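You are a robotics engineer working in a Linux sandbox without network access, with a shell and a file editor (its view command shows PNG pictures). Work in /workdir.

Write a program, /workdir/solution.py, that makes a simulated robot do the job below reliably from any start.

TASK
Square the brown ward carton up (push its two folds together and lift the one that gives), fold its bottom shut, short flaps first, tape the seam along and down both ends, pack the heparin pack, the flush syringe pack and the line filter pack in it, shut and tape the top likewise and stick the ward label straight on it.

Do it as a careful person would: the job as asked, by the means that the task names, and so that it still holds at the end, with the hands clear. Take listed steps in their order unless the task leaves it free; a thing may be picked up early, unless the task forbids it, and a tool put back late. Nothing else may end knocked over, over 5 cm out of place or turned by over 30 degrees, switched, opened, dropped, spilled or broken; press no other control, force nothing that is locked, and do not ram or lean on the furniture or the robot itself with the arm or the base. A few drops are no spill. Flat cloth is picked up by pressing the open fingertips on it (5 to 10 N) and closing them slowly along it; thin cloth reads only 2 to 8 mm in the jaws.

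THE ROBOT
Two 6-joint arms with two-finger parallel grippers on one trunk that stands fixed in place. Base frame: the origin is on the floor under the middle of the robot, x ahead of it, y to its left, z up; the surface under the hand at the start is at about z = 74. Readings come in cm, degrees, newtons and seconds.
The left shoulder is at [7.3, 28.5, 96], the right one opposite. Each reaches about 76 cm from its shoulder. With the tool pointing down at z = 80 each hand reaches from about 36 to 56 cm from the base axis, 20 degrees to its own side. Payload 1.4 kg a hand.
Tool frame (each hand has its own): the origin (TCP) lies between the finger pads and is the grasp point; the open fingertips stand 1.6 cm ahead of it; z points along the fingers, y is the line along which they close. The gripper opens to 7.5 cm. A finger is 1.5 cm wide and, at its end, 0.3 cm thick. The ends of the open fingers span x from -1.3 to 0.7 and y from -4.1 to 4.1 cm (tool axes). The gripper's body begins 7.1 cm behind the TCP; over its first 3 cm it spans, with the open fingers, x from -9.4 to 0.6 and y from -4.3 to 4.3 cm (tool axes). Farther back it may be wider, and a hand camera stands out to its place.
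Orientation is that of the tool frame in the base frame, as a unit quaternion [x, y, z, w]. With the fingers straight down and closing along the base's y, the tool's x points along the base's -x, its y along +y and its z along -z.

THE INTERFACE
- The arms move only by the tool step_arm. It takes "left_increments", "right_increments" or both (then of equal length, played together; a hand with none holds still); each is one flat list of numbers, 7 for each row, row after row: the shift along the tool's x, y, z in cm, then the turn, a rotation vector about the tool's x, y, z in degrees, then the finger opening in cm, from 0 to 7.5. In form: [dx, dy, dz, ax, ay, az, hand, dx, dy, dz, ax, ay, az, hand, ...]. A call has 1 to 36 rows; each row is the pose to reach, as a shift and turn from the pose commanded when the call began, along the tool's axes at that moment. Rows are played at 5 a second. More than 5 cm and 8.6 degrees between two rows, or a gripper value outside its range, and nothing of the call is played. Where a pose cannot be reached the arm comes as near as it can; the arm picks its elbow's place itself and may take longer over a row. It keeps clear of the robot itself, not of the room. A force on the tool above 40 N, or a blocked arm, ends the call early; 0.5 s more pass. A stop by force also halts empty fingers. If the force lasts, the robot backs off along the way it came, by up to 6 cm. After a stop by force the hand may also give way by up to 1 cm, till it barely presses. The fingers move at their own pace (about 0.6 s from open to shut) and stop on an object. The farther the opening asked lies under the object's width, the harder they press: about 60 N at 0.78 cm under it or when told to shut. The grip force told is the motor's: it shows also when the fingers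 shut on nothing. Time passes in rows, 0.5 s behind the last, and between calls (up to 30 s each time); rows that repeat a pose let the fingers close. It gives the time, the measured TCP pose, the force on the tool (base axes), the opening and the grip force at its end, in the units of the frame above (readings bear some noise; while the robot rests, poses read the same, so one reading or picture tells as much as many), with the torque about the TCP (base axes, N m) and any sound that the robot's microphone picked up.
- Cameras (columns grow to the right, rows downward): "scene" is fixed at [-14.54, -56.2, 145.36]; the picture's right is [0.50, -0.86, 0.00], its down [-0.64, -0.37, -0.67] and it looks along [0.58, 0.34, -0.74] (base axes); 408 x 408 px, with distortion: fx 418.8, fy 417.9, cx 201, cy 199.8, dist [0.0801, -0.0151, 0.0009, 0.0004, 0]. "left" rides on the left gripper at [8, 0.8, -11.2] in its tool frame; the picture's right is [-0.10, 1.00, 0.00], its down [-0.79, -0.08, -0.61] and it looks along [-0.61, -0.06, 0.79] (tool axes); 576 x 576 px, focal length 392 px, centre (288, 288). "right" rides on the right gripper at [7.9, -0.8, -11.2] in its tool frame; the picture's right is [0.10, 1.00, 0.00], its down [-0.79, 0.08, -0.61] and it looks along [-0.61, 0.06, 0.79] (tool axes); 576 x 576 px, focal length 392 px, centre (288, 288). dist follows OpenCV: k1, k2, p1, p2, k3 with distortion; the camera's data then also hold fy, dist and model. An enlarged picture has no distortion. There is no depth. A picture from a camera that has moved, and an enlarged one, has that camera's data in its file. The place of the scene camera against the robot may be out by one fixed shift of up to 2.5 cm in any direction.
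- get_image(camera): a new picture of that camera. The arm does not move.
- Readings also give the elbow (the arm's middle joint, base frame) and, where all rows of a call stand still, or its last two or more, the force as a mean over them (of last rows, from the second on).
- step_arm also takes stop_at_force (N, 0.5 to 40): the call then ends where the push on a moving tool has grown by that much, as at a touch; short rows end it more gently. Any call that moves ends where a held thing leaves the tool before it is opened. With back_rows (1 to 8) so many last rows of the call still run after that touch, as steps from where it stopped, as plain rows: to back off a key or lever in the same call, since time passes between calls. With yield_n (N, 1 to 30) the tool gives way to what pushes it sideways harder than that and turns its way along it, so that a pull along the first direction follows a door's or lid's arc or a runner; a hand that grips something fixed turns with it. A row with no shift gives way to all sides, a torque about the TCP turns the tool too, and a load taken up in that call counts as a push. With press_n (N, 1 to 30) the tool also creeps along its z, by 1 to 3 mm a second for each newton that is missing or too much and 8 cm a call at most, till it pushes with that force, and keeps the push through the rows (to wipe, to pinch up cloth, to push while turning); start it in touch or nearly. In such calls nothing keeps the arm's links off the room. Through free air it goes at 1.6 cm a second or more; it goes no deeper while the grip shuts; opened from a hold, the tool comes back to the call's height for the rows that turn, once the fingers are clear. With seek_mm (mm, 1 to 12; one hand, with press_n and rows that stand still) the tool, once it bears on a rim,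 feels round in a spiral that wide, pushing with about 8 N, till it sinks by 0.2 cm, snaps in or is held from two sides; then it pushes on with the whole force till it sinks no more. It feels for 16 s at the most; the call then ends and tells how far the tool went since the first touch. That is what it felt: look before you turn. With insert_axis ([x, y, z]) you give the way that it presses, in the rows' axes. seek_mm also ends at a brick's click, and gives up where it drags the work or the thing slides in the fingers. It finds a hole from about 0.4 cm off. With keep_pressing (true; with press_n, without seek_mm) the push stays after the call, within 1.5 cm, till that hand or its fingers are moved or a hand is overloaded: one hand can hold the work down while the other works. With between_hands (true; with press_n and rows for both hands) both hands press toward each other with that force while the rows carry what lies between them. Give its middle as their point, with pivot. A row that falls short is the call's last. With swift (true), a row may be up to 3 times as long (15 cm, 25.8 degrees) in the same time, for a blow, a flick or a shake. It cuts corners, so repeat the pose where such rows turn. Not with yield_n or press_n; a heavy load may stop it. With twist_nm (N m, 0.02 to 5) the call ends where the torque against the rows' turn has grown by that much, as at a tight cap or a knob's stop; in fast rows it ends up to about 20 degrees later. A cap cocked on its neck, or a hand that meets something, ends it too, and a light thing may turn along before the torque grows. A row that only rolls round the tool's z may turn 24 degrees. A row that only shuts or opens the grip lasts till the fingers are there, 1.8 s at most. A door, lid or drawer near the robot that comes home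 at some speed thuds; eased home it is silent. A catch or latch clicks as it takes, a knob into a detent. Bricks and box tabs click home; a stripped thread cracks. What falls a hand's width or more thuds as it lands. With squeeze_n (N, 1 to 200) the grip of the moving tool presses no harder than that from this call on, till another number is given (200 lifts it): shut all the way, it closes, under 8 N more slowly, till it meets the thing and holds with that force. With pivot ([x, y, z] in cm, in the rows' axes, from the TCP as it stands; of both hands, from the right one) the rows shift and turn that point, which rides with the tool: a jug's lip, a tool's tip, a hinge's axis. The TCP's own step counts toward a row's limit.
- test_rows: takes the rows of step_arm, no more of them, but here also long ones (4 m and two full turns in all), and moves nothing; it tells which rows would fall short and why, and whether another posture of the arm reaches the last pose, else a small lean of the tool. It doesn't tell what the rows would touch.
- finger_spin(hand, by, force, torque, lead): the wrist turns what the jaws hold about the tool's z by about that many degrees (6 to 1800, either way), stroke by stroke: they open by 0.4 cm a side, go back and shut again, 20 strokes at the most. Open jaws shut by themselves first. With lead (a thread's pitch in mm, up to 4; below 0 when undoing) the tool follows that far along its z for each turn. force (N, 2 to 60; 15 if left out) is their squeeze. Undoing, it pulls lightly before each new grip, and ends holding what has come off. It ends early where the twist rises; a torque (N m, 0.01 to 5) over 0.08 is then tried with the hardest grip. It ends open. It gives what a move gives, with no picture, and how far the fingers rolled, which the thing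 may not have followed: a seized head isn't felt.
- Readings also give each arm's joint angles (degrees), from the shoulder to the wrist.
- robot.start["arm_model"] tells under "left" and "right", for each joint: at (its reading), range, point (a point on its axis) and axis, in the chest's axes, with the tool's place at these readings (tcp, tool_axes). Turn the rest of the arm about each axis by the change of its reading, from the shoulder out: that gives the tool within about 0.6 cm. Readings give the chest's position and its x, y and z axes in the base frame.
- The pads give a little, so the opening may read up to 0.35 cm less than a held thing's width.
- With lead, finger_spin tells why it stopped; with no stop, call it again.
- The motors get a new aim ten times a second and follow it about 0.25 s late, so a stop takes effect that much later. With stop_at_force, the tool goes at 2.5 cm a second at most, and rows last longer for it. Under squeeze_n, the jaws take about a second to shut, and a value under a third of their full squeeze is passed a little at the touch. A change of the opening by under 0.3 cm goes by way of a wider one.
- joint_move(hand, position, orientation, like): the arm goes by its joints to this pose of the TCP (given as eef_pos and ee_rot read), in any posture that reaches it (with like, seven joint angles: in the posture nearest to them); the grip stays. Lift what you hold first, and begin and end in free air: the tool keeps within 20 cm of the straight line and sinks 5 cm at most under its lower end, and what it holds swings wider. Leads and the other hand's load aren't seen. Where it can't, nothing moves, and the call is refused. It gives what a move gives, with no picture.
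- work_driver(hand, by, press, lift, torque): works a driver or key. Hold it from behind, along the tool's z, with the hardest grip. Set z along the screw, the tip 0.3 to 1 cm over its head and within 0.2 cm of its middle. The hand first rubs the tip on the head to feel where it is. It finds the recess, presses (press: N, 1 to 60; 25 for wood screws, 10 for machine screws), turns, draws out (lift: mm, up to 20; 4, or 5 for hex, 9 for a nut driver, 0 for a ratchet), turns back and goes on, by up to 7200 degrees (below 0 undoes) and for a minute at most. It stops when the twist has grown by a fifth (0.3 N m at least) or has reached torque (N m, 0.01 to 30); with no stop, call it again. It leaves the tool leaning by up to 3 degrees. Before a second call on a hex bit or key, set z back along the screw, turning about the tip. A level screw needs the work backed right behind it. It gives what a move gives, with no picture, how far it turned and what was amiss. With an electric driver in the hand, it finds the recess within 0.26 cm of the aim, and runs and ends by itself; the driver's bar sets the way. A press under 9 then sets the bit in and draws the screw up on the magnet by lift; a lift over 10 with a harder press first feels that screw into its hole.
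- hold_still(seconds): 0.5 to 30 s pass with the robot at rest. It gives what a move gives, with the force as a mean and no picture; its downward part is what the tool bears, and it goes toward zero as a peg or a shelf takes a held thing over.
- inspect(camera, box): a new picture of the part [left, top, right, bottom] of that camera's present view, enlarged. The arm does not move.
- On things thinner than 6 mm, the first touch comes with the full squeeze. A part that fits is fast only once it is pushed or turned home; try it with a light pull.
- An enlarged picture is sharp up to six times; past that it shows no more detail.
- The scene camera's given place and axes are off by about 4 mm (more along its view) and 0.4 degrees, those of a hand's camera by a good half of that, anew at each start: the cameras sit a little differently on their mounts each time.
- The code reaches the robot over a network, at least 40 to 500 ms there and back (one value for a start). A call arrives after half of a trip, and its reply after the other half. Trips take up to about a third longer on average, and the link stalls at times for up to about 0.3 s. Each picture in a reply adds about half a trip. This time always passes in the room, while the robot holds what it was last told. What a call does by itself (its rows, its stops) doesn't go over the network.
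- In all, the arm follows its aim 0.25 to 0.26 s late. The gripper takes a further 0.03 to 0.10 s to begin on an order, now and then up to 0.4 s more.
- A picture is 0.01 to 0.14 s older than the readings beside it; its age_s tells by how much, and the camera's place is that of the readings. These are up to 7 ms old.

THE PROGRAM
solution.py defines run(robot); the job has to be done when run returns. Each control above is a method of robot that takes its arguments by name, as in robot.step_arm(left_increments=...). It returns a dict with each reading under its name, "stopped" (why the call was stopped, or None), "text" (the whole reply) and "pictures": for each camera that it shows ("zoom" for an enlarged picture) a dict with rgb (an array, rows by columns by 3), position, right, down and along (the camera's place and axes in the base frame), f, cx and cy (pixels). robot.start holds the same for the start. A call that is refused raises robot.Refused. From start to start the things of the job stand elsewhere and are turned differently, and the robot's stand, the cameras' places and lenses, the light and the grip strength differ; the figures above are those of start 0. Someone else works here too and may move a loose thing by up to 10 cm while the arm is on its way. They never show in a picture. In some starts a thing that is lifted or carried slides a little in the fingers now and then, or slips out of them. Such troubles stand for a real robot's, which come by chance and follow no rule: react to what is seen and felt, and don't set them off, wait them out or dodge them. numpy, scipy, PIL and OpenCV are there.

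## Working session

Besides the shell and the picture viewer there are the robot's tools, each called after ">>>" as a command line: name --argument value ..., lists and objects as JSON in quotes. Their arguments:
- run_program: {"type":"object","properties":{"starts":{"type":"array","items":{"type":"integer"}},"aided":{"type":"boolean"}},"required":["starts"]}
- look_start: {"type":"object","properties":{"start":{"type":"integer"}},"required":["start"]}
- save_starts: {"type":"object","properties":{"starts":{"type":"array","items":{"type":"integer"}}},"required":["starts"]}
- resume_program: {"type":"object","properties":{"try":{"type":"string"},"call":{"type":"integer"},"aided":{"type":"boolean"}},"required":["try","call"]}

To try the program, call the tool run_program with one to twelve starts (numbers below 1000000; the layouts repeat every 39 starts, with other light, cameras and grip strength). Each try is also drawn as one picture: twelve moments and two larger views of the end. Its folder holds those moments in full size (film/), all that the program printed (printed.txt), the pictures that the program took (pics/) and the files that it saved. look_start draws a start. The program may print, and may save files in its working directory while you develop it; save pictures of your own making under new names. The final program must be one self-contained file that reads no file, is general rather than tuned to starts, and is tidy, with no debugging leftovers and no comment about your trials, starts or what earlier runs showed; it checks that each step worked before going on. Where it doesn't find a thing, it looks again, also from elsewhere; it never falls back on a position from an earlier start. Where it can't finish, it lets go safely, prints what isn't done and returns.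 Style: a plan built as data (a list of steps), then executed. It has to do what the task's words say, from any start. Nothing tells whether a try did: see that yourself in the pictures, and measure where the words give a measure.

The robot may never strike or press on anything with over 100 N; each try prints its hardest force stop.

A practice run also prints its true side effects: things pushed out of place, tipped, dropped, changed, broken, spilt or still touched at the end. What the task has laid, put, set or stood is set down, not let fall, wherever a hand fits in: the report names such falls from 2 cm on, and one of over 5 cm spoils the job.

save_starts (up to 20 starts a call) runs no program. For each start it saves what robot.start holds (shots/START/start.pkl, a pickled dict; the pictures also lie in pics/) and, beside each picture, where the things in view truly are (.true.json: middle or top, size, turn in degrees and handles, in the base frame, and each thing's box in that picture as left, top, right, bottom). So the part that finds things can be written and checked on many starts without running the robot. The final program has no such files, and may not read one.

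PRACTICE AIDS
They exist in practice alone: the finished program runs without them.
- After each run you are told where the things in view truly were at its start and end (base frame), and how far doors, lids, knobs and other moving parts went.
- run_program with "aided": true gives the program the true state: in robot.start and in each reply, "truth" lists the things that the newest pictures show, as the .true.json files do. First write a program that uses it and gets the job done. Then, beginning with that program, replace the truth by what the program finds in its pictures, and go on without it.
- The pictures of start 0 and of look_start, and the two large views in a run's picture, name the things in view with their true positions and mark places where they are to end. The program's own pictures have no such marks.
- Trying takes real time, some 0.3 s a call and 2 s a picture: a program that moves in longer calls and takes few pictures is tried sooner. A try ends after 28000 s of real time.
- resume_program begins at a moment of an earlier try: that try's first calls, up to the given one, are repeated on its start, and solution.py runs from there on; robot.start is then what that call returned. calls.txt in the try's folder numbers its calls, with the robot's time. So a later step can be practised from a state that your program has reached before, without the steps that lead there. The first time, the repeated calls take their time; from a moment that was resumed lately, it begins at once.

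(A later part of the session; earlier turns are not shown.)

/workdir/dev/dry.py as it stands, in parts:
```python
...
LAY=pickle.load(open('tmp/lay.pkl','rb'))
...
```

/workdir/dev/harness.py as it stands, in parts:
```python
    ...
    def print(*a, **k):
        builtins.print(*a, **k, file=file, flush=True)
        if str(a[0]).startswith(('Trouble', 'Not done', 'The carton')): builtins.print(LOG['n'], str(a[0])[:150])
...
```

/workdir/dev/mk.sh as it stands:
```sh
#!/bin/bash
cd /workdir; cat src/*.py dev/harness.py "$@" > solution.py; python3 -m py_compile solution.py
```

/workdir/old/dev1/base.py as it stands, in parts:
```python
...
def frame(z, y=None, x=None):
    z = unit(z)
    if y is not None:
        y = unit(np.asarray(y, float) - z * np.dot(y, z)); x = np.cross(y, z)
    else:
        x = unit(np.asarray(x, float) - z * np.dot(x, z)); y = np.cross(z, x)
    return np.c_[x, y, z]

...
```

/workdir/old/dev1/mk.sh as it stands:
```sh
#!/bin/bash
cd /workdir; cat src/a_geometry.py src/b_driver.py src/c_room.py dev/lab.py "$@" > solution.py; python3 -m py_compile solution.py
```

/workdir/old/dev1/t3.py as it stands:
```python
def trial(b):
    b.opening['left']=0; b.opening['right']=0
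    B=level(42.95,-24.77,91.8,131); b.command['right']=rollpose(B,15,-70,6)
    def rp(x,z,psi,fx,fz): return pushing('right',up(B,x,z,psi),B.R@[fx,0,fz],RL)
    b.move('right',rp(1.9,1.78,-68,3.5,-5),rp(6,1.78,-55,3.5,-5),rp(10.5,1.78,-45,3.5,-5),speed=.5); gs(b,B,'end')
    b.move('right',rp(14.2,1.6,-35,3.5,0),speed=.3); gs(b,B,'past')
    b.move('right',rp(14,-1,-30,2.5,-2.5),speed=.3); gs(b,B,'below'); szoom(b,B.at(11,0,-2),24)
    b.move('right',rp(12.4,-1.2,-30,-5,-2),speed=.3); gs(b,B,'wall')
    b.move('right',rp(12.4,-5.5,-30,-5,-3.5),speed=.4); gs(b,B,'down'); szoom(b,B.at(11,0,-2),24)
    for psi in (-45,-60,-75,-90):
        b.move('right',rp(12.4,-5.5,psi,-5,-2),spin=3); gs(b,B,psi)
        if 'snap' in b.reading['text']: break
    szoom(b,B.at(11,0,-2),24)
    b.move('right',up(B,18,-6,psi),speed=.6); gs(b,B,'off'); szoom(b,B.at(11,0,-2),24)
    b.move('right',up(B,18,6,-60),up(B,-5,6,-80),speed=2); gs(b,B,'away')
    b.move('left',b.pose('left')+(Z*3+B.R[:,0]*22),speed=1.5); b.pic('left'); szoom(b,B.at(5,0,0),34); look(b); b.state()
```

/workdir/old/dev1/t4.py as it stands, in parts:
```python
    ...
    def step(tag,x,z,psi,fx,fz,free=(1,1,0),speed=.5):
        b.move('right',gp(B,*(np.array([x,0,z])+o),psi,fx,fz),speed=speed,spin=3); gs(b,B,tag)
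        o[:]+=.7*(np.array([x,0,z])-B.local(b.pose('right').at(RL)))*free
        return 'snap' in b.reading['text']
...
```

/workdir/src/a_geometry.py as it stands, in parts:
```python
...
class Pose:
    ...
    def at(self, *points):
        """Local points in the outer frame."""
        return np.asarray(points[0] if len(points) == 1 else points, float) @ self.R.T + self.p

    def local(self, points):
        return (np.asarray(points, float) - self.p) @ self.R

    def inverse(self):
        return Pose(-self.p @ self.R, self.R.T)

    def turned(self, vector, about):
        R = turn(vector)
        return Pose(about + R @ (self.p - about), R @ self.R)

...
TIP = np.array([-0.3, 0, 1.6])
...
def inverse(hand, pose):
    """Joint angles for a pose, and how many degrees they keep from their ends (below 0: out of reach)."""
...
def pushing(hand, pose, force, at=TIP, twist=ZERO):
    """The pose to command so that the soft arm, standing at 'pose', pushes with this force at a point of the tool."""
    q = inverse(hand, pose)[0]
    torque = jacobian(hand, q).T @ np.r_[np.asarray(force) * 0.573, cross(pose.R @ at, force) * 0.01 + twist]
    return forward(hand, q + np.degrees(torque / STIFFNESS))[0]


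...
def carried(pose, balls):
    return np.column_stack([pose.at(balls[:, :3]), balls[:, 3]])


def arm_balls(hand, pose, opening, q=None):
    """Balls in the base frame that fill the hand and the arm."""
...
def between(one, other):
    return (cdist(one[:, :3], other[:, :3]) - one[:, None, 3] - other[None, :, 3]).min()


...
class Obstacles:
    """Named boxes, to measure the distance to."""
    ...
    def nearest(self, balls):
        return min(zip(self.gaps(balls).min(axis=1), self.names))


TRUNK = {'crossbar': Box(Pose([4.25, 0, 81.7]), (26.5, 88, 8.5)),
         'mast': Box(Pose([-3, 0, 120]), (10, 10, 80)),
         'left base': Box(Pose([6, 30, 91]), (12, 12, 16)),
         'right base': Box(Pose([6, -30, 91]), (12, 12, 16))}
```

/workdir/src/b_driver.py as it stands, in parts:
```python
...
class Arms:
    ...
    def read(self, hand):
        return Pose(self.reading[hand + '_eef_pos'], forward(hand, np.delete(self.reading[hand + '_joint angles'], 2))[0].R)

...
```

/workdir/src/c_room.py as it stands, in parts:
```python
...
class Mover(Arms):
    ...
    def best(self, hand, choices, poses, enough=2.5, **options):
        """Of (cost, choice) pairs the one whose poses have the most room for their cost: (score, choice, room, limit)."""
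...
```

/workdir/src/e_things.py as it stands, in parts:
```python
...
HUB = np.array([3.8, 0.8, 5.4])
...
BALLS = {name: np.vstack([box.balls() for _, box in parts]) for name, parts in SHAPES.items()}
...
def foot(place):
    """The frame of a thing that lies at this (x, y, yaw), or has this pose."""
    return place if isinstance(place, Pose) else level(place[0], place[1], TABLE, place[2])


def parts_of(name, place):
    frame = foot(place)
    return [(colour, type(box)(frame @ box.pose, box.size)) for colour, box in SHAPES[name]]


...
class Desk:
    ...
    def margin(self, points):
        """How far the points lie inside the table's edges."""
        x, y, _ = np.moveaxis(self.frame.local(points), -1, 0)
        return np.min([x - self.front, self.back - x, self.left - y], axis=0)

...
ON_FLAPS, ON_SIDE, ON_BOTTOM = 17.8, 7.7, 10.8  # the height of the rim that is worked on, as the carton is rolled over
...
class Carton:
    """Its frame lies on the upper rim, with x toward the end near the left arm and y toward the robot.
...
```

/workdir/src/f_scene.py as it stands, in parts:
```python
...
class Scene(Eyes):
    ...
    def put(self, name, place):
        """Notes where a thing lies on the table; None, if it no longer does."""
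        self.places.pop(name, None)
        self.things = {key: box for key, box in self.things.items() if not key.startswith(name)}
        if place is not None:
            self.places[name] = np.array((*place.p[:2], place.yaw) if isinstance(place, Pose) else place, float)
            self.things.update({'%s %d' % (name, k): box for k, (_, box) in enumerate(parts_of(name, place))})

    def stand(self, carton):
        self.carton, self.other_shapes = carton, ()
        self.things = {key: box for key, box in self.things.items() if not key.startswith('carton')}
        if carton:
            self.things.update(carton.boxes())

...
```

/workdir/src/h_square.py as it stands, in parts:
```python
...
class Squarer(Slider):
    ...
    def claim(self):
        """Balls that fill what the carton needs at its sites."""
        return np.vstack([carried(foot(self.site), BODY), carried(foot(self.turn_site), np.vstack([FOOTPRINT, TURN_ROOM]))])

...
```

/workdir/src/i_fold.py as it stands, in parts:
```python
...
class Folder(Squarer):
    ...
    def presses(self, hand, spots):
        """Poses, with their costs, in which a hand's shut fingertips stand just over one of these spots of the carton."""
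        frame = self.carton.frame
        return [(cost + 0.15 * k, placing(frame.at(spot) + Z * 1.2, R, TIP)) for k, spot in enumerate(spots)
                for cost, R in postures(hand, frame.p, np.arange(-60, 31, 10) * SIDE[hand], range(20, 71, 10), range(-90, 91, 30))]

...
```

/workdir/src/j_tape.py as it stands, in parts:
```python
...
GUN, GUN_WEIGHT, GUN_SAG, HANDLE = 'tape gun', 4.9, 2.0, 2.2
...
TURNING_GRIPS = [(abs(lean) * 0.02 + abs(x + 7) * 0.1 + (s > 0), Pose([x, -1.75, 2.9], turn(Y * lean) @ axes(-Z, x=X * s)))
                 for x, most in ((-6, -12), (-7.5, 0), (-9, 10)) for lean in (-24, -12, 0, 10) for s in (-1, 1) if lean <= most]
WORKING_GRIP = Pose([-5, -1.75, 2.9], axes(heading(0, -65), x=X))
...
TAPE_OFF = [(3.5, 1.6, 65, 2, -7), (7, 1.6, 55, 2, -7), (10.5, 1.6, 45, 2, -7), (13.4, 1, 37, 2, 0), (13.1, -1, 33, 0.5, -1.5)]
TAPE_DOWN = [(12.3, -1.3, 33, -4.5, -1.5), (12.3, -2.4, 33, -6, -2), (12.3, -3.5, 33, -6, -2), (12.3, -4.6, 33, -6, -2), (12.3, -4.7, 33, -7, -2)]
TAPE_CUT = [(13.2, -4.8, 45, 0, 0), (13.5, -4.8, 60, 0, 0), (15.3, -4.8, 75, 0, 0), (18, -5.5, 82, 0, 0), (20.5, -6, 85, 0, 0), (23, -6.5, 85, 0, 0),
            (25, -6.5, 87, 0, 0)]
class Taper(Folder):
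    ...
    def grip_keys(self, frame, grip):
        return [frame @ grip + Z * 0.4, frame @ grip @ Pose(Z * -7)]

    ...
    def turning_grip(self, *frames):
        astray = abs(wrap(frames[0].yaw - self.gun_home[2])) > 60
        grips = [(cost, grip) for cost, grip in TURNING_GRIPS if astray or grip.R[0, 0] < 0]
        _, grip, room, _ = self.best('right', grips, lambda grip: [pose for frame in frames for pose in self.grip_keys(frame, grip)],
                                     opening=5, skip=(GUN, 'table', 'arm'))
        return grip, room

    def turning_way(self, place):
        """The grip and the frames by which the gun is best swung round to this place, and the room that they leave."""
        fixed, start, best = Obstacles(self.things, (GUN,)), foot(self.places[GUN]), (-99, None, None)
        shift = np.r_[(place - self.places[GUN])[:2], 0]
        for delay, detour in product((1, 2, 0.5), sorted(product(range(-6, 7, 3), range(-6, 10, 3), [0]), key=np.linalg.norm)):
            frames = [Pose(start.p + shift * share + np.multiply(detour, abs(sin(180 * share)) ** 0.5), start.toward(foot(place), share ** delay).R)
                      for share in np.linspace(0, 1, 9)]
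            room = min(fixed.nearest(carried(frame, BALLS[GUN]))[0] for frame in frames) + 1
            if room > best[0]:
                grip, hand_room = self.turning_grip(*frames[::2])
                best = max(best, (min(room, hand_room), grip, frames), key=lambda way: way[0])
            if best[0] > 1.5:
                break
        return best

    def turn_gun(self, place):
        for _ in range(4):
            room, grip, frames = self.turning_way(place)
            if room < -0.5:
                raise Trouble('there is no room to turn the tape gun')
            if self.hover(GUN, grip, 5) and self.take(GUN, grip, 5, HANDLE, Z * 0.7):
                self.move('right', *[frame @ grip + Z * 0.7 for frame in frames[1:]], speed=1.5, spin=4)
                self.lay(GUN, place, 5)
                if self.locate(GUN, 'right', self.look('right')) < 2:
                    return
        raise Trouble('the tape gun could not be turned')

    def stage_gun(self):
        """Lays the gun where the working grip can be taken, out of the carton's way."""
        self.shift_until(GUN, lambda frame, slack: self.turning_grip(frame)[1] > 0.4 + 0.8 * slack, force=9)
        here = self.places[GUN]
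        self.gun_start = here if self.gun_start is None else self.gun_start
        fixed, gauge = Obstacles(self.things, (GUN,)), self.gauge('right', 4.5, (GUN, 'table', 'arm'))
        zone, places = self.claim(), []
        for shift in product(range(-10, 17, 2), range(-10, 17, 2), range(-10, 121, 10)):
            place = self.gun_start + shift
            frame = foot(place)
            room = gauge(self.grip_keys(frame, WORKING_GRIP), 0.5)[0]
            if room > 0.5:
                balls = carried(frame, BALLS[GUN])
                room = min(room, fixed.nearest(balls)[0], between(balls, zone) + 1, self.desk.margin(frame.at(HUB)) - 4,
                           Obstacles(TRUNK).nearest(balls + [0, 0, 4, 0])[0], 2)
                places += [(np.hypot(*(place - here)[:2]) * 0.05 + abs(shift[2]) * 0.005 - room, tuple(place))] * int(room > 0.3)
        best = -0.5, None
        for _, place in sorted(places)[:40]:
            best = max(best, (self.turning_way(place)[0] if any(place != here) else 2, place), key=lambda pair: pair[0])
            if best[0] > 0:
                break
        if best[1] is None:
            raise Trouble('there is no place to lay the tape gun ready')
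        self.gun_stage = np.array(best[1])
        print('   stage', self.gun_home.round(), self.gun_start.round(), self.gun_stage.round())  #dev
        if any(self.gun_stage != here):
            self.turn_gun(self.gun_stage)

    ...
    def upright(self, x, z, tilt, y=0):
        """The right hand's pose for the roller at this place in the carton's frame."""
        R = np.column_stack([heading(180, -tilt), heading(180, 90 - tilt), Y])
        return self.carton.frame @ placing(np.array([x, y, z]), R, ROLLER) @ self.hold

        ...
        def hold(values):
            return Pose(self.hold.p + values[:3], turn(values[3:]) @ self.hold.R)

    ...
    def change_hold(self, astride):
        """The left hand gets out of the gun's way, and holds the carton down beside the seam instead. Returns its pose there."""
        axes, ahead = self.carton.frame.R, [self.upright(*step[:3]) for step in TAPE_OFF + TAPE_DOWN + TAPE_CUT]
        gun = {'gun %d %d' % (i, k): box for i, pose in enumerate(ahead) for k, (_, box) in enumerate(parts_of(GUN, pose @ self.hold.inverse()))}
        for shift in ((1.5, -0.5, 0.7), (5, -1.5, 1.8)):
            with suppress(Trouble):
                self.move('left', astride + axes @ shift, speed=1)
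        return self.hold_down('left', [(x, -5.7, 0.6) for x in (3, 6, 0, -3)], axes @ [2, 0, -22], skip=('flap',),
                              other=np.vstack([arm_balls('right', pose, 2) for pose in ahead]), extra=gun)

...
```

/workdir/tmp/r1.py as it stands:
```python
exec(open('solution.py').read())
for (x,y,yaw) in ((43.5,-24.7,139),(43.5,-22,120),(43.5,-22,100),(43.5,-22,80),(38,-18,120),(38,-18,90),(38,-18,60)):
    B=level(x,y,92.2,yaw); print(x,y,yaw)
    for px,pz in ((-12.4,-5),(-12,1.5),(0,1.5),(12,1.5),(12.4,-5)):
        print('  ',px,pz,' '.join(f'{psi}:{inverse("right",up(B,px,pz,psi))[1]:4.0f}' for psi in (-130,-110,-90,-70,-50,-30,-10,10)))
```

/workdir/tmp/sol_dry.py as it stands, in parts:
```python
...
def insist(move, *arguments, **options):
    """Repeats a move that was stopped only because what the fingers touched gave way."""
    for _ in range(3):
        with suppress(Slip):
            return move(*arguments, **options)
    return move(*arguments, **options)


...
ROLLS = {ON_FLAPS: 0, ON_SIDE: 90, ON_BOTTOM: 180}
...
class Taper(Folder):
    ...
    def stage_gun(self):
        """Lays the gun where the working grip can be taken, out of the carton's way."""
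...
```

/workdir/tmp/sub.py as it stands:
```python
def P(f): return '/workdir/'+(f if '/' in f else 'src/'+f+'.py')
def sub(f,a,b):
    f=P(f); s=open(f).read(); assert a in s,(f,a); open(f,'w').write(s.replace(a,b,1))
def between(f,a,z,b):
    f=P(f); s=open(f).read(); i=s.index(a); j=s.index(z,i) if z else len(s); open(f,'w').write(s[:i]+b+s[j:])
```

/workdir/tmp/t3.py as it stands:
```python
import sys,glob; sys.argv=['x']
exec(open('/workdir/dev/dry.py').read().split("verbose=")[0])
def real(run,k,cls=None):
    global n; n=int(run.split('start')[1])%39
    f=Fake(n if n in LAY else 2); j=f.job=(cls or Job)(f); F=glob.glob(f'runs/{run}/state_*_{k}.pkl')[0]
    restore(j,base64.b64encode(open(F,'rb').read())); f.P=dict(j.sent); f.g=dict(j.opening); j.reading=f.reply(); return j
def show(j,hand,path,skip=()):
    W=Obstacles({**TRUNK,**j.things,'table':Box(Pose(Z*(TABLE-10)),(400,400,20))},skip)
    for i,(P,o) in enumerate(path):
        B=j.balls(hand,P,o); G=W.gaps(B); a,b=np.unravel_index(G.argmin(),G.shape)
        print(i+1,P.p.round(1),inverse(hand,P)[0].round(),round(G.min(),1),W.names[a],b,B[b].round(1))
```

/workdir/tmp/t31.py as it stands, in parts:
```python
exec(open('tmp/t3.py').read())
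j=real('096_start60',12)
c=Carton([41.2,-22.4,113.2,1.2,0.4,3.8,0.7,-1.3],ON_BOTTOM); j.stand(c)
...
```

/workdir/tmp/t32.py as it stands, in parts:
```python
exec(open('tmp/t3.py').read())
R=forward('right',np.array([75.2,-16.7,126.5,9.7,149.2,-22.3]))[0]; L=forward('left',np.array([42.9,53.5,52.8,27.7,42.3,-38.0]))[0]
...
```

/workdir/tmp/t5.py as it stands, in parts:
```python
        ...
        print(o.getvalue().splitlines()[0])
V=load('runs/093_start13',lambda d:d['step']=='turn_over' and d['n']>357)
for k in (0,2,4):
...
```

```bash
cd /workdir; cat dev/resume.sh; grep sites runs/096_start60/log.txt; cat > tmp/t35.py <<'E'
exec(open('tmp/t3.py').read())
j=real('096_start60',5); print(j.carton.values)
j.hold=WORKING_GRIP; j.put(GUN,None)
for v in ([40.1,-25.4,119.5],[40.1,-25.4,122],[41,-24,124],[42.2,-24.8,126.4]):
  j.stand(Carton([*v,-3,90,90,90,90],ON_FLAPS))
  ahead=[j.upright(*step[:3]) for step in TAPE_OFF + TAPE_DOWN + TAPE_CUT]
  gun = {'gun %d %d' % (i, k): box for i, pose in enumerate(ahead) for k, (_, box) in enumerate(parts_of(GUN, pose @ j.hold.inverse()))}
  other=np.vstack([arm_balls('right', pose, 2) for pose in ahead])
  for grow in (0,1.5,2.5):
    big={k:type(b)(b.pose,b.size+2*grow) for k,b in gun.items()}
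    s,pose,room,lim=j.best('left', j.presses('left',[(x, -5.7, 0.6) for x in (3, 6, 0, -3)]), lambda p:[p], opening=0, enough=1.5, skip=('flap',), other=other, extra=big)
    P=pushing('left',pose-Z*1.2,j.carton.frame.R@[2,0,-22])
    print(v,grow,j.carton.frame.local(pose.at(TIP)),j.carton.frame.R.T@pose.R[:,2],j.carton.frame.R.T@pose.R[:,0],round(room,1),lim)
    out=[]
    for a in (0,4,8,12):
        Q=P.turned(j.carton.frame.R[:,0]*a,P.at(TIP)); B=arm_balls('left',Q,0); g=Obstacles(gun).nearest(B); out.append('%d: arm %.1f gun %.1f %s reach %.0f'%(a,between(B,other),g[0],g[1][4:],inverse('left',Q)[1]))
    print('     ',' | '.join(out))
E
python3 tmp/t35.py
```

```text
#!/bin/bash
# usage: resume.sh RUNDIR STEPINDEX devfile [INDEX in devfile]; builds solution.py that goes on with that step
cd /workdir; F=$(ls $1/state_*_$2.pkl); N=$(basename $F | cut -d_ -f2); N=$((10#$N))
echo "RESUME=($N,${4:-$2},'$(base64 -w0 $F)')" > tmp/res.py; dev/mk.sh $3 tmp/res.py; echo "call $N"
   sites [ 41. -24. 124.] [ 41. -24. 108.] 0.3 0.3 0.3
[ 39.89 -25.43 119.87  -2.28  86.49  43.6   84.91  45.33]
[40.1, -25.4, 119.5] 0 [ 6.  -5.7  1.8] [-0.77  0.41 -0.5 ] [ 0.62  0.24 -0.75] 1.5 carton outer wall
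      0: arm 4.5 gun 2.6 3 0 reach 55 | 4: arm 5.0 gun 2.9 3 0 reach 51 | 8: arm 5.4 gun 3.0 9 1 reach 48 | 12: arm 5.9 gun 3.1 9 1 reach 44
[40.1, -25.4, 119.5] 1.5 [ 6.  -5.7  1.8] [-0.77  0.41 -0.5 ] [ 0.62  0.24 -0.75] 1.2 gun 3 0
      0: arm 4.5 gun 2.6 3 0 reach 55 | 4: arm 5.0 gun 2.9 3 0 reach 51 | 8: arm 5.4 gun 3.0 9 1 reach 48 | 12: arm 5.9 gun 3.1 9 1 reach 44
[40.1, -25.4, 119.5] 2.5 [ 6.  -5.7  1.8] [-0.74  0.58 -0.34] [ 0.27 -0.21 -0.94] 0.4 gun 0 1
      0: arm 5.2 gun 3.0 9 1 reach 41 | 4: arm 5.6 gun 3.0 9 1 reach 37 | 8: arm 6.0 gun 3.0 9 1 reach 34 | 12: arm 6.5 gun 3.0 9 1 reach 31
[40.1, -25.4, 122] 0 [ 3.  -5.7  1.8] [-0.81  0.3  -0.5 ] [ 0.58  0.32 -0.75] 1.6 carton outer wall
      0: arm 4.3 gun 2.0 3 1 reach 57 | 4: arm 4.9 gun 2.6 3 0 reach 56 | 8: arm 5.4 gun 3.0 9 1 reach 54 | 12: arm 5.9 gun 3.0 9 1 reach 52
[40.1, -25.4, 122] 1.5 [ 6.  -5.7  1.8] [-0.66  0.39 -0.64] [ 0.73  0.15 -0.66] 1.2 gun 3 0
      0: arm 4.9 gun 2.7 3 0 reach 33 | 4: arm 5.4 gun 3.1 3 0 reach 31 | 8: arm 5.9 gun 3.5 8 1 reach 29 | 12: arm 6.5 gun 3.5 8 1 reach 27
[40.1, -25.4, 122] 2.5 [ 3.  -5.7  1.8] [-0.6   0.72 -0.34] [-0.2  -0.55 -0.81] 0.5 gun 0 1
      0: arm 6.4 gun 3.4 13 3 reach 36 | 4: arm 6.7 gun 4.0 2 1 reach 32 | 8: arm 6.9 gun 4.5 2 1 reach 28 | 12: arm 7.1 gun 4.8 6 1 reach 24
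[41, -24, 124] 0 [ 3.  -5.7  1.8] [-0.71  0.28 -0.64] [ 0.7   0.27 -0.66] 1.4 arm
      0: arm 4.0 gun 1.8 3 0 reach 33 | 4: arm 4.6 gun 2.3 3 0 reach 31 | 8: arm 5.2 gun 2.8 3 0 reach 30 | 12: arm 5.8 gun 3.3 3 0 reach 28
[41, -24, 124] 1.5 [ 3.  -5.7  1.8] [-0.74  0.45 -0.5 ] [ 0.63  0.21 -0.75] 1.4 gun 0 1
      0: arm 5.5 gun 3.1 3 0 reach 44 | 4: arm 6.1 gun 3.6 3 0 reach 43 | 8: arm 6.7 gun 3.9 9 1 reach 42 | 12: arm 7.0 gun 3.9 9 1 reach 40
[41, -24, 124] 2.5 [ 6.  -5.7  1.8] [-0.42  0.76 -0.5 ] [-0.23 -0.62 -0.75] 0.5 gun 1 1
      0: arm 6.1 gun 3.4 10 3 reach 12 | 4: arm 6.6 gun 4.1 10 3 reach 9 | 8: arm 7.4 gun 4.9 9 1 reach 5 | 12: arm 7.9 gun 4.9 9 1 reach 2
[42.2, -24.8, 126.4] 0 [ 3.  -5.7  1.8] [-0.71  0.3  -0.64] [ 0.71  0.24 -0.66] 1.7 arm
      0: arm 4.9 gun 2.4 11 3 reach 24 | 4: arm 5.6 gun 3.1 11 3 reach 23 | 8: arm 6.2 gun 3.5 8 1 reach 22 | 12: arm 6.9 gun 3.6 8 1 reach 21
[42.2, -24.8, 126.4] 1.5 [ 3.  -5.7  1.8] [-0.63  0.59 -0.5 ] [ 0.37 -0.34 -0.87] 1.4 carton outer wall
      0: arm 6.6 gun 3.2 11 3 reach 25 | 4: arm 7.2 gun 4.1 11 3 reach 24 | 8: arm 7.5 gun 4.7 9 1 reach 23 | 12: arm 7.8 gun 4.7 9 1 reach 22
[42.2, -24.8, 126.4] 2.5 [-3.  -5.7  1.8] [-0.79  0.51 -0.34] [ 0.52  0.26 -0.81] 0.9 gun 4 0
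      0: arm 6.3 gun 4.4 7 0 reach 14 | 4: arm 6.7 gun 4.7 7 0 reach 14 | 8: arm 7.1 gun 5.1 8 0 reach 14 | 12: arm 7.4 gun 5.4 9 0 reach 14
```

```bash
cd /workdir; cat > tmp/e1.py <<'E'
from sub import *
sub('k_turn','''        for _ in range(3):
            here, roll = self.carton.values[:3], ROLLS[self.carton.height]
            if np.hypot(*(here - site)[:2]) < 2.5 and abs(here[2] - site[2]) < 4.5:''','''        for least in (-2.8, -4, -5):
            here, roll = self.carton.values[:3], ROLLS[self.carton.height]
            if np.hypot(*(here - site)[:2]) < 2.5 and least < here[2] - site[2] < 4.5:''')
E
PYTHONPATH=tmp python3 tmp/e1.py; dev/mk.sh dev/r1.py; cp solution.py tmp/sol_dry.py
cat > tmp/t36.py <<'E'
exec(open('tmp/t3.py').read())
j=real('096_start52',2,Dry); j.truth=LAY[13]
j.locate=lambda *a,**k:0
for j.setbacks in range(4):
    try: j.stage_gun(); print('ok',j.setbacks,j.robot.msgs); break
    except Trouble as e: print(e)
E
OMP_NUM_THREADS=1 python3 tmp/t36.py 2>&1 | cut -c1-300
(OMP_NUM_THREADS=1 SOL=tmp/sol_dry.py python3 dev/dry.py > tmp/dry1.txt 2>&1 &)
echo "LAST=13" > tmp/r3.py; dev/resume.sh runs/096_start60 12 tmp/r3.py
```

```text
there is no way to slide the tape gun
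   slide tape gun right [ 19.45 -41.39] [ 25.45 -50.39] 0 room 1.8
there is no place to lay the tape gun ready
there is no place to lay the tape gun ready
there is no place to lay the tape gun ready
call 694
```

```bash
cd /workdir; cat > tmp/t36.py <<'E'
exec(open('tmp/t3.py').read())
j=real('093_start13',2,Dry); b=j.things['leaflet']; print(b.pose.p,b.pose.yaw,j.site,j.turn_site,j.carton.values[:3],j.desk.border,j.gun_home)
j=real('096_start52',2,Dry); j.truth=LAY[13]; b=j.things['leaflet']; print(b.pose.p,b.pose.yaw,j.site,j.turn_site,j.carton.values[:3],j.desk.border,j.gun_home)
self=j; j.put(GUN,[25.45,-50.39,-43]); here=self.gun_start=j.places[GUN]
fixed, gauge = Obstacles(self.things, (GUN,)), self.gauge('right', 4.5, (GUN, 'table', 'arm'))
zone, places = self.claim(), []
for shift in product(range(-14, 19, 2), range(-14, 19, 2), range(-30, 141, 10)):
    place = self.gun_start + shift
    frame = foot(place)
    room = gauge(self.grip_keys(frame, WORKING_GRIP), -1)
    if room[0] > -1:
        balls = carried(frame, BALLS[GUN])
        r=np.array([room[0], fixed.nearest(balls)[0], between(balls, zone) + 1, self.desk.margin(frame.at(HUB)) - 4, Obstacles(TRUNK).nearest(balls + [0, 0, 4, 0])[0]])
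        places.append((-r.min(),tuple(place.round()),r.round(1),room[1],fixed.nearest(balls)[1]))
for p in sorted(places,key=lambda p:p[0])[:12]: print(np.array(p[1]),*p[2:],round(j.turning_way(np.array(p[1]))[0],1))
E
OMP_NUM_THREADS=1 python3 tmp/t36.py 2>&1 | cut -c1-300; grep -h "leaflet" runs/093_start13/printed.txt | head -2; tail -3 runs/093_start13/log.txt | cut -c1-200
```

```text
[ 57.75 -44.16  80.93] -44.64378512620605 [ 38. -18. 124.] [ 39.5 -21.   90. ] [ 37.07 -18.45 116.71] -26.841755023416148 [ 19.28 -40.87 -43.08]
[ 57.41 -42.99  80.93] -43.33535773149792 [ 38.  -16.5 124. ] [ 39.5 -19.5  96. ] [ 37.31 -17.58 117.07] -25.00234990351397 [ 19.07 -40.79 -42.78]
[ 33. -42.  57.] [ 1.9  2.9  1.7 32.1 12.2] leaflet carton far wall -1.1
[ 25. -42.  97.] [ 2.3  3.4  2.  24.7  1.5] other work carton inner wall -2.5
[ 25. -40.  97.] [ 3.3  2.5  1.7 23.3  1.5] leaflet carton inner wall -1.7
[ 25. -38.  97.] [ 3.   1.6  1.4 21.8  1.5] leaflet carton inner wall -0.9
[ 31. -42.  57.] [ 1.3  3.   1.4 30.8 10.2] other work carton far wall -1.0
[ 33. -42.  47.] [ 1.8  1.1  1.8 32.8 11.2] other work leaflet -0.9
[ 31. -42.  47.] [ 1.1  2.5  1.8 31.4  9.8] other work leaflet -0.9
[ 33. -44.  57.] [ 0.9  2.2  1.7 33.6 12.2] leaflet leaflet -1.1
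[ 31. -40.  37.] [ 1.6  1.5  0.9 30.6  6.2] other work leaflet -0.9
[ 25. -44.  97.] [ 0.9  4.3  1.8 26.2  1.5] other work carton inner wall -3.2
[ 29. -48.  97.] [ 0.9  2.6  0.8 31.8  5.6] reach leaflet -3.5
[ 35. -40.  47.] [ 2.6  1.   0.7 32.7 11.3] leaflet leaflet -0.9
Trouble while trying to turn the carton over: the carton is not standing where it was
TROUBLE 406 Trouble ['find_carton:1217']
Not done: turn the carton over; find a place for packing; pack the heparin pack; pack the flush syringe pack; pack the line filter pack; set the carton out for folding; fold the top's short flaps; fol
```

```bash
cd /workdir; cat > tmp/e1.py <<'E'
from sub import *
sub('j_tape','''            if room < -0.5:
''','''            if room < -0.5 - 0.3 * self.setbacks:
''')
sub('j_tape','''        best = -0.5, None
''','''        best = -0.5 - 0.3 * self.setbacks, None
''')
E
PYTHONPATH=tmp python3 tmp/e1.py; dev/mk.sh dev/r1.py
cat > tmp/t36.py <<'E'
exec(open('tmp/t3.py').read())
j=real('096_start52',2,Dry); j.truth=LAY[13]
self=j
for st in ([25.45,-50.39,-43],[25.45,-48.9,-43],[24,-50,-43],[28.4,-42.9,-43]):
  j.put(GUN,st)
  room,grip,frames=j.turning_way(np.array([33,-42,47.]))
  fixed, gauge = Obstacles(self.things, (GUN,)), self.gauge('right', 5, (GUN, 'table', 'arm'))
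  print(st,room,grip.p,grip.R[:,2])
  for f in frames: print('  ',f.p[:2].round(),round(f.yaw),'%.1f %s'%fixed.nearest(carried(f,BALLS[GUN])),'%.1f %s'%gauge(j.grip_keys(f,grip)))
E
OMP_NUM_THREADS=1 python3 tmp/t36.py 2>&1 | cut -c1-300
```

```text
[25.45, -50.39, -43] -0.9178131756248029 [-7.5  -1.75  2.9 ] [ 0.  0. -1.]
   [ 25. -50.] -43 1.2 leaflet 1.4 crossbar
   [ 25. -46.] -11 -1.5 leaflet -0.8 crossbar
   [ 25. -43.] 2 -1.6 leaflet -0.9 crossbar
   [ 25. -41.] 12 0.4 leaflet -0.4 crossbar
   [ 26. -40.] 21 1.4 other work 0.6 crossbar
   [ 27. -39.] 28 2.3 other work 1.9 crossbar
   [ 29. -39.] 35 1.6 carton inner wall 3.5 crossbar
   [ 30. -39.] 41 1.0 carton inner wall 5.2 other work
   [ 33. -42.] 47 1.6 leaflet 2.4 leaflet
[25.45, -48.9, -43] -0.7267588337618196 [-9.   -1.75  2.9 ] [-0.17  0.   -0.98]
   [ 25. -49.] -43 1.1 leaflet 0.9 crossbar
   [ 26. -42.] -42 1.5 leaflet -1.2 crossbar
   [ 27. -40.] -37 -1.0 leaflet -0.4 crossbar
   [ 28. -38.] -30 -1.7 leaflet 0.0 right base
   [ 29. -36.] -21 -1.7 leaflet 0.1 right base
   [ 30. -36.] -8 -1.4 leaflet 0.6 right base
   [ 31. -36.] 8 -0.7 carton far wall 2.7 crossbar
   [ 32. -37.] 26 -1.1 carton far wall 3.1 crossbar
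   [ 33. -42.] 47 1.6 leaflet 2.0 leaflet
[24, -50, -43] -1.3303792757170685 [-9.   -1.75  2.9 ] [ 0.  0. -1.]
   [ 24. -50.] -43 2.5 other work -0.3 crossbar
   [ 23. -47.] -11 -1.4 other work -1.1 crossbar
   [ 24. -45.] 2 -2.3 leaflet -0.9 crossbar
   [ 24. -44.] 12 -1.9 other work -0.8 crossbar
   [ 26. -43.] 21 -1.1 other work -0.7 crossbar
   [ 27. -42.] 28 0.0 other work 0.3 crossbar
   [ 28. -41.] 35 1.4 other work 2.1 crossbar
   [ 30. -41.] 41 2.7 carton far wall 4.3 other work
   [ 33. -42.] 47 1.6 leaflet 2.3 leaflet
[28.4, -42.9, -43] -0.5894569538749461 [-7.5  -1.75  2.9 ] [ 0.  0. -1.]
   [ 28. -43.] -43 -0.1 leaflet 1.4 crossbar
   [ 27. -39.] -11 -1.6 leaflet -0.3 right base
   [ 27. -38.] 2 0.5 leaflet 1.3 crossbar
   [ 27. -37.] 12 1.4 carton inner wall 1.4 crossbar
   [ 28. -36.] 21 0.5 carton inner wall 1.4 crossbar
   [ 28. -37.] 28 0.0 carton inner wall 1.8 crossbar
   [ 29. -37.] 35 -0.2 carton inner wall 3.1 crossbar
   [ 31. -38.] 41 -0.0 carton inner wall 5.5 crossbar
   [ 33. -42.] 47 1.6 leaflet 2.4 leaflet
```

```bash
cd /workdir; cat > tmp/t36.py <<'E'
exec(open('tmp/t3.py').read())
j=real('096_start52',2,Dry); j.truth=LAY[13]
self=j
fixed, gauge = Obstacles(self.things, (GUN,)), self.gauge('right', 5, (GUN, 'table', 'arm'))
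t=time.time()
for c,grip in TURNING_GRIPS:
  if grip.R[0,0]>0: continue
  out=[]
  for yaw in range(-43,48,13):
    r=[]
    for x,y in product(np.arange(22,34,1.5),np.arange(-51,-33,1.5)):
        f=foot([x,y,yaw]); a=fixed.nearest(carried(f,BALLS[GUN]))[0]+1
        if a>-1: r.append((min(a,gauge([f@grip+Z*.7])[0]),x,y))
    out.append('%4.1f(%d,%d)'%max(r))
  print(grip.p[0],grip.R[0,2].round(2),*out)
print(time.time()-t)
E
OMP_NUM_THREADS=1 python3 tmp/t36.py 2>&1 | cut -c1-300; cat tmp/dry1.txt | cut -c1-300
```

```text
-6.0 0.41 -2.0(32,-34) -2.9(28,-51)  0.0(26,-51) -0.9(28,-51) -0.8(28,-40)  0.7(31,-39)  1.2(32,-39)
-6.0 0.21 -0.4(31,-34) -0.4(28,-51)  0.4(26,-49) -0.4(28,-37) -0.1(26,-42)  1.8(28,-40)  2.7(29,-40)
-7.5 0.41 -2.9(32,-34) -2.9(31,-34) -0.1(28,-51) -0.9(28,-51) -1.3(28,-40)  0.3(32,-37)  0.4(32,-39)
-7.5 0.21 -0.4(31,-34) -0.4(28,-46)  0.4(26,-49) -0.4(28,-37) -0.2(28,-40)  1.8(29,-39)  2.5(29,-40)
-7.5 0.0  1.6(26,-51)  1.3(26,-49)  0.4(26,-49)  0.4(26,-39)  1.7(28,-37)  2.4(28,-39)  3.3(29,-40)
-9.0 0.41 -2.9(32,-34) -2.9(31,-34) -0.3(28,-51) -0.9(28,-51) -1.6(25,-43)  0.5(32,-37)  0.0(32,-39)
-9.0 0.21 -0.4(31,-34) -0.4(28,-48)  0.0(26,-49) -0.7(29,-37) -0.4(31,-36)  0.8(29,-37)  2.4(29,-42)
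-9.0 0.0  1.6(26,-51)  1.0(26,-49)  0.4(26,-49)  0.0(28,-37)  0.7(28,-36)  1.8(29,-39)  3.2(29,-40)
-9.0 -0.17  1.6(26,-51)  1.2(26,-49)  0.4(26,-49)  0.2(28,-37)  0.9(28,-36)  1.8(29,-39)  3.3(29,-40)
3.4561245441436768
```

```bash
cd /workdir; cat > tmp/e1.py <<'E'
from sub import *
sub('j_tape','''        _, grip, room, _ = self.best('right', grips, lambda grip: [pose for frame in frames for pose in self.grip_keys(frame, grip)],
                                     opening=5, skip=(GUN, 'table', 'arm'))
        return grip, room
''','''
        def poses(grip):
            return [pose for frame in frames for pose in self.grip_keys(frame, grip)[:1 + (frame in (frames[0], frames[-1]))]]

        return self.best('right', grips, poses, opening=5, skip=(GUN, 'table', 'arm'))[1:3]
''')
sub('j_tape','self.turning_grip(*frames[::2])','self.turning_grip(*frames)')
E
PYTHONPATH=tmp python3 tmp/e1.py; dev/mk.sh dev/r1.py
cat > tmp/t36.py <<'E'
exec(open('tmp/t3.py').read())
j=real('096_start52',2,Dry); j.truth=LAY[13]
j.locate=lambda *a,**k:0
for j.setbacks in range(4):
    try: j.stage_gun(); print('ok',j.setbacks,j.robot.msgs); break
    except Trouble as e: print(e)
E
OMP_NUM_THREADS=1 python3 tmp/t36.py 2>&1 | cut -c1-300;  dev/resume.sh runs/096_start60 12 tmp/r3.py
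```

```text
there is no way to slide the tape gun
   slide tape gun right [ 19.45 -41.39] [ 25.45 -50.39] 0 room 1.8
there is no place to lay the tape gun ready
   stage [ 19. -41. -43.] [ 25. -50. -43.] [ 33. -42.  47.]
   take tape gun 0.0
ok 2 ['take:1820 r table -0.6', 'turn_gun:1876 r table -0.6, r crossbar -0.6, r leaflet -3.0', 'lay:1840 r table -0.7', 'grip:416 r table -0.7']
call 694
```

>>> resume_program --try "096_start60" --call 694 --aided true

```text
start 60: the program ran to its end; ended at 1652 s after 152 calls; force stops 4, the hardest at 46 N; side effects: none; picture: runs/097_start60/film.png
truly, at the start (base frame, cm): brown ward carton middle [34.0, -36.5, 74.2], turned -107.0 degrees; heparin pack middle [58.1, -29.7, 76.1], turned 151.0 degrees; brown ward carton inside top [29.5, -35.2, 81.8], turned -107.0 degrees; flush syringe pack middle [50.6, -1.2, 75.8], turned -149.0 degrees; line filter pack middle [41.9, -10.6, 76.0], turned -25.0 degrees; ward label middle [70.5, -21.8, 81.5], turned -125.0 degrees; brown ward carton left bottom flap middle [26.6, -30.6, 74.8], turned to 0.0 degrees (shut 90.0, open 0.0); brown ward carton front bottom flap middle [25.2, -33.9, 74.2], turned to 0.0 degrees (shut 90.0, open 0.0); brown ward carton left wall middle [35.0, -33.1, 74.8], turned to 2.0 degrees (shut 90.0, open 0.0); brown ward carton back bottom flap middle [20.9, -48.3, 75.1], turned to 0.0 degrees (shut 90.0, open 0.0); brown ward carton back wall middle [29.7, -50.9, 75.1], turned to 178.0 degrees (shut 90.0, open 0.0); brown ward carton right bottom flap middle [20.3, -51.7, 74.4], turned to -0.0 degrees (shut 90.0, open 0.0); brown ward carton left top flap middle [43.4, -35.6, 74.8], turned to 0.0 degrees (shut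 90.0, open 0.0); brown ward carton front top flap middle [42.7, -39.1, 74.2], turned to 0.0 degrees (shut 90.0, open 0.0); brown ward carton right wall middle [28.7, -54.3, 74.4], turned to 2.0 degrees (shut 90.0, open 0.0); brown ward carton back top flap middle [38.5, -53.5, 75.1], turned to 0.0 degrees (shut 90.0, open 0.0)
truly, at the end (base frame, cm): brown ward carton middle [47.1, -18.1, 79.5], turned -72.0 degrees; heparin pack middle [41.8, -13.9, 76.8], turned -73.0 degrees; line filter pack middle [45.3, -24.2, 76.7], turned -71.0 degrees; ward label middle [70.5, -21.8, 81.5], turned -125.0 degrees; brown ward carton back top flap middle [32.0, -23.6, 88.6], turned to -9.5 degrees (shut 90.0, open 0.0); brown ward carton left top flap middle [37.7, -13.6, 85.1], turned to 80.5 degrees (shut 90.0, open 0.0); brown ward carton right top flap middle [42.0, -27.9, 85.1], turned to 79.2 degrees (shut 90.0, open 0.0); brown ward carton left wall middle [36.4, -10.1, 79.5], turned to 87.7 degrees (shut 90.0, open 0.0); brown ward carton back wall middle [32.6, -23.4, 79.5], turned to 92.3 degrees (shut 90.0, open 0.0); brown ward carton front top flap middle [47.3, -18.1, 88.6], turned to -3.7 degrees (shut 90.0, open 0.0); brown ward carton right wall middle [43.2, -31.4, 79.5], turned to 87.7 degrees (shut 90.0, open 0.0); brown ward carton right bottom flap middle [41.9, -27.8, 74.5], turned to 89.7 degrees (shut 90.0, open 0.0)
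truly, parts that move: brown ward carton left bottom flap turns from 90 (shut) to 0 (open) degrees: 0 at the start, -46 to 147.5 on the way, 89.8 at the end; brown ward carton front bottom flap turns from 90 (shut) to 0 (open) degrees: 0 at the start, 0 to 90.4 on the way, 90 at the end; brown ward carton left wall turns from 90 (shut) to 0 (open) degrees: 2 at the start, 2 to 135 on the way, 87.7 at the end; brown ward carton back bottom flap turns from 90 (shut) to 0 (open) degrees: 0 at the start, 0 to 90.4 on the way, 90 at the end; brown ward carton back wall turns from 90 (shut) to 0 (open) degrees: 178 at the start, 45 to 178 on the way, 92.3 at the end; brown ward carton right bottom flap turns from 90 (shut) to 0 (open) degrees: -0 at the start, -0.2 to 146.7 on the way, 89.7 at the end; brown ward carton left top flap turns from 90 (shut) to 0 (open) degrees: 0 at the start, -3.4 to 135 on the way, 80.5 at the end; brown ward carton front top flap turns from 90 (shut) to 0 (open) degrees: 0 at the start, -10.8 to 2.9 on the way, -3.7 at the end
712 Trouble while trying to fold the top's short flaps: no room for the left hand (reach)
846 The carton is packed, taped and labelled.
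```

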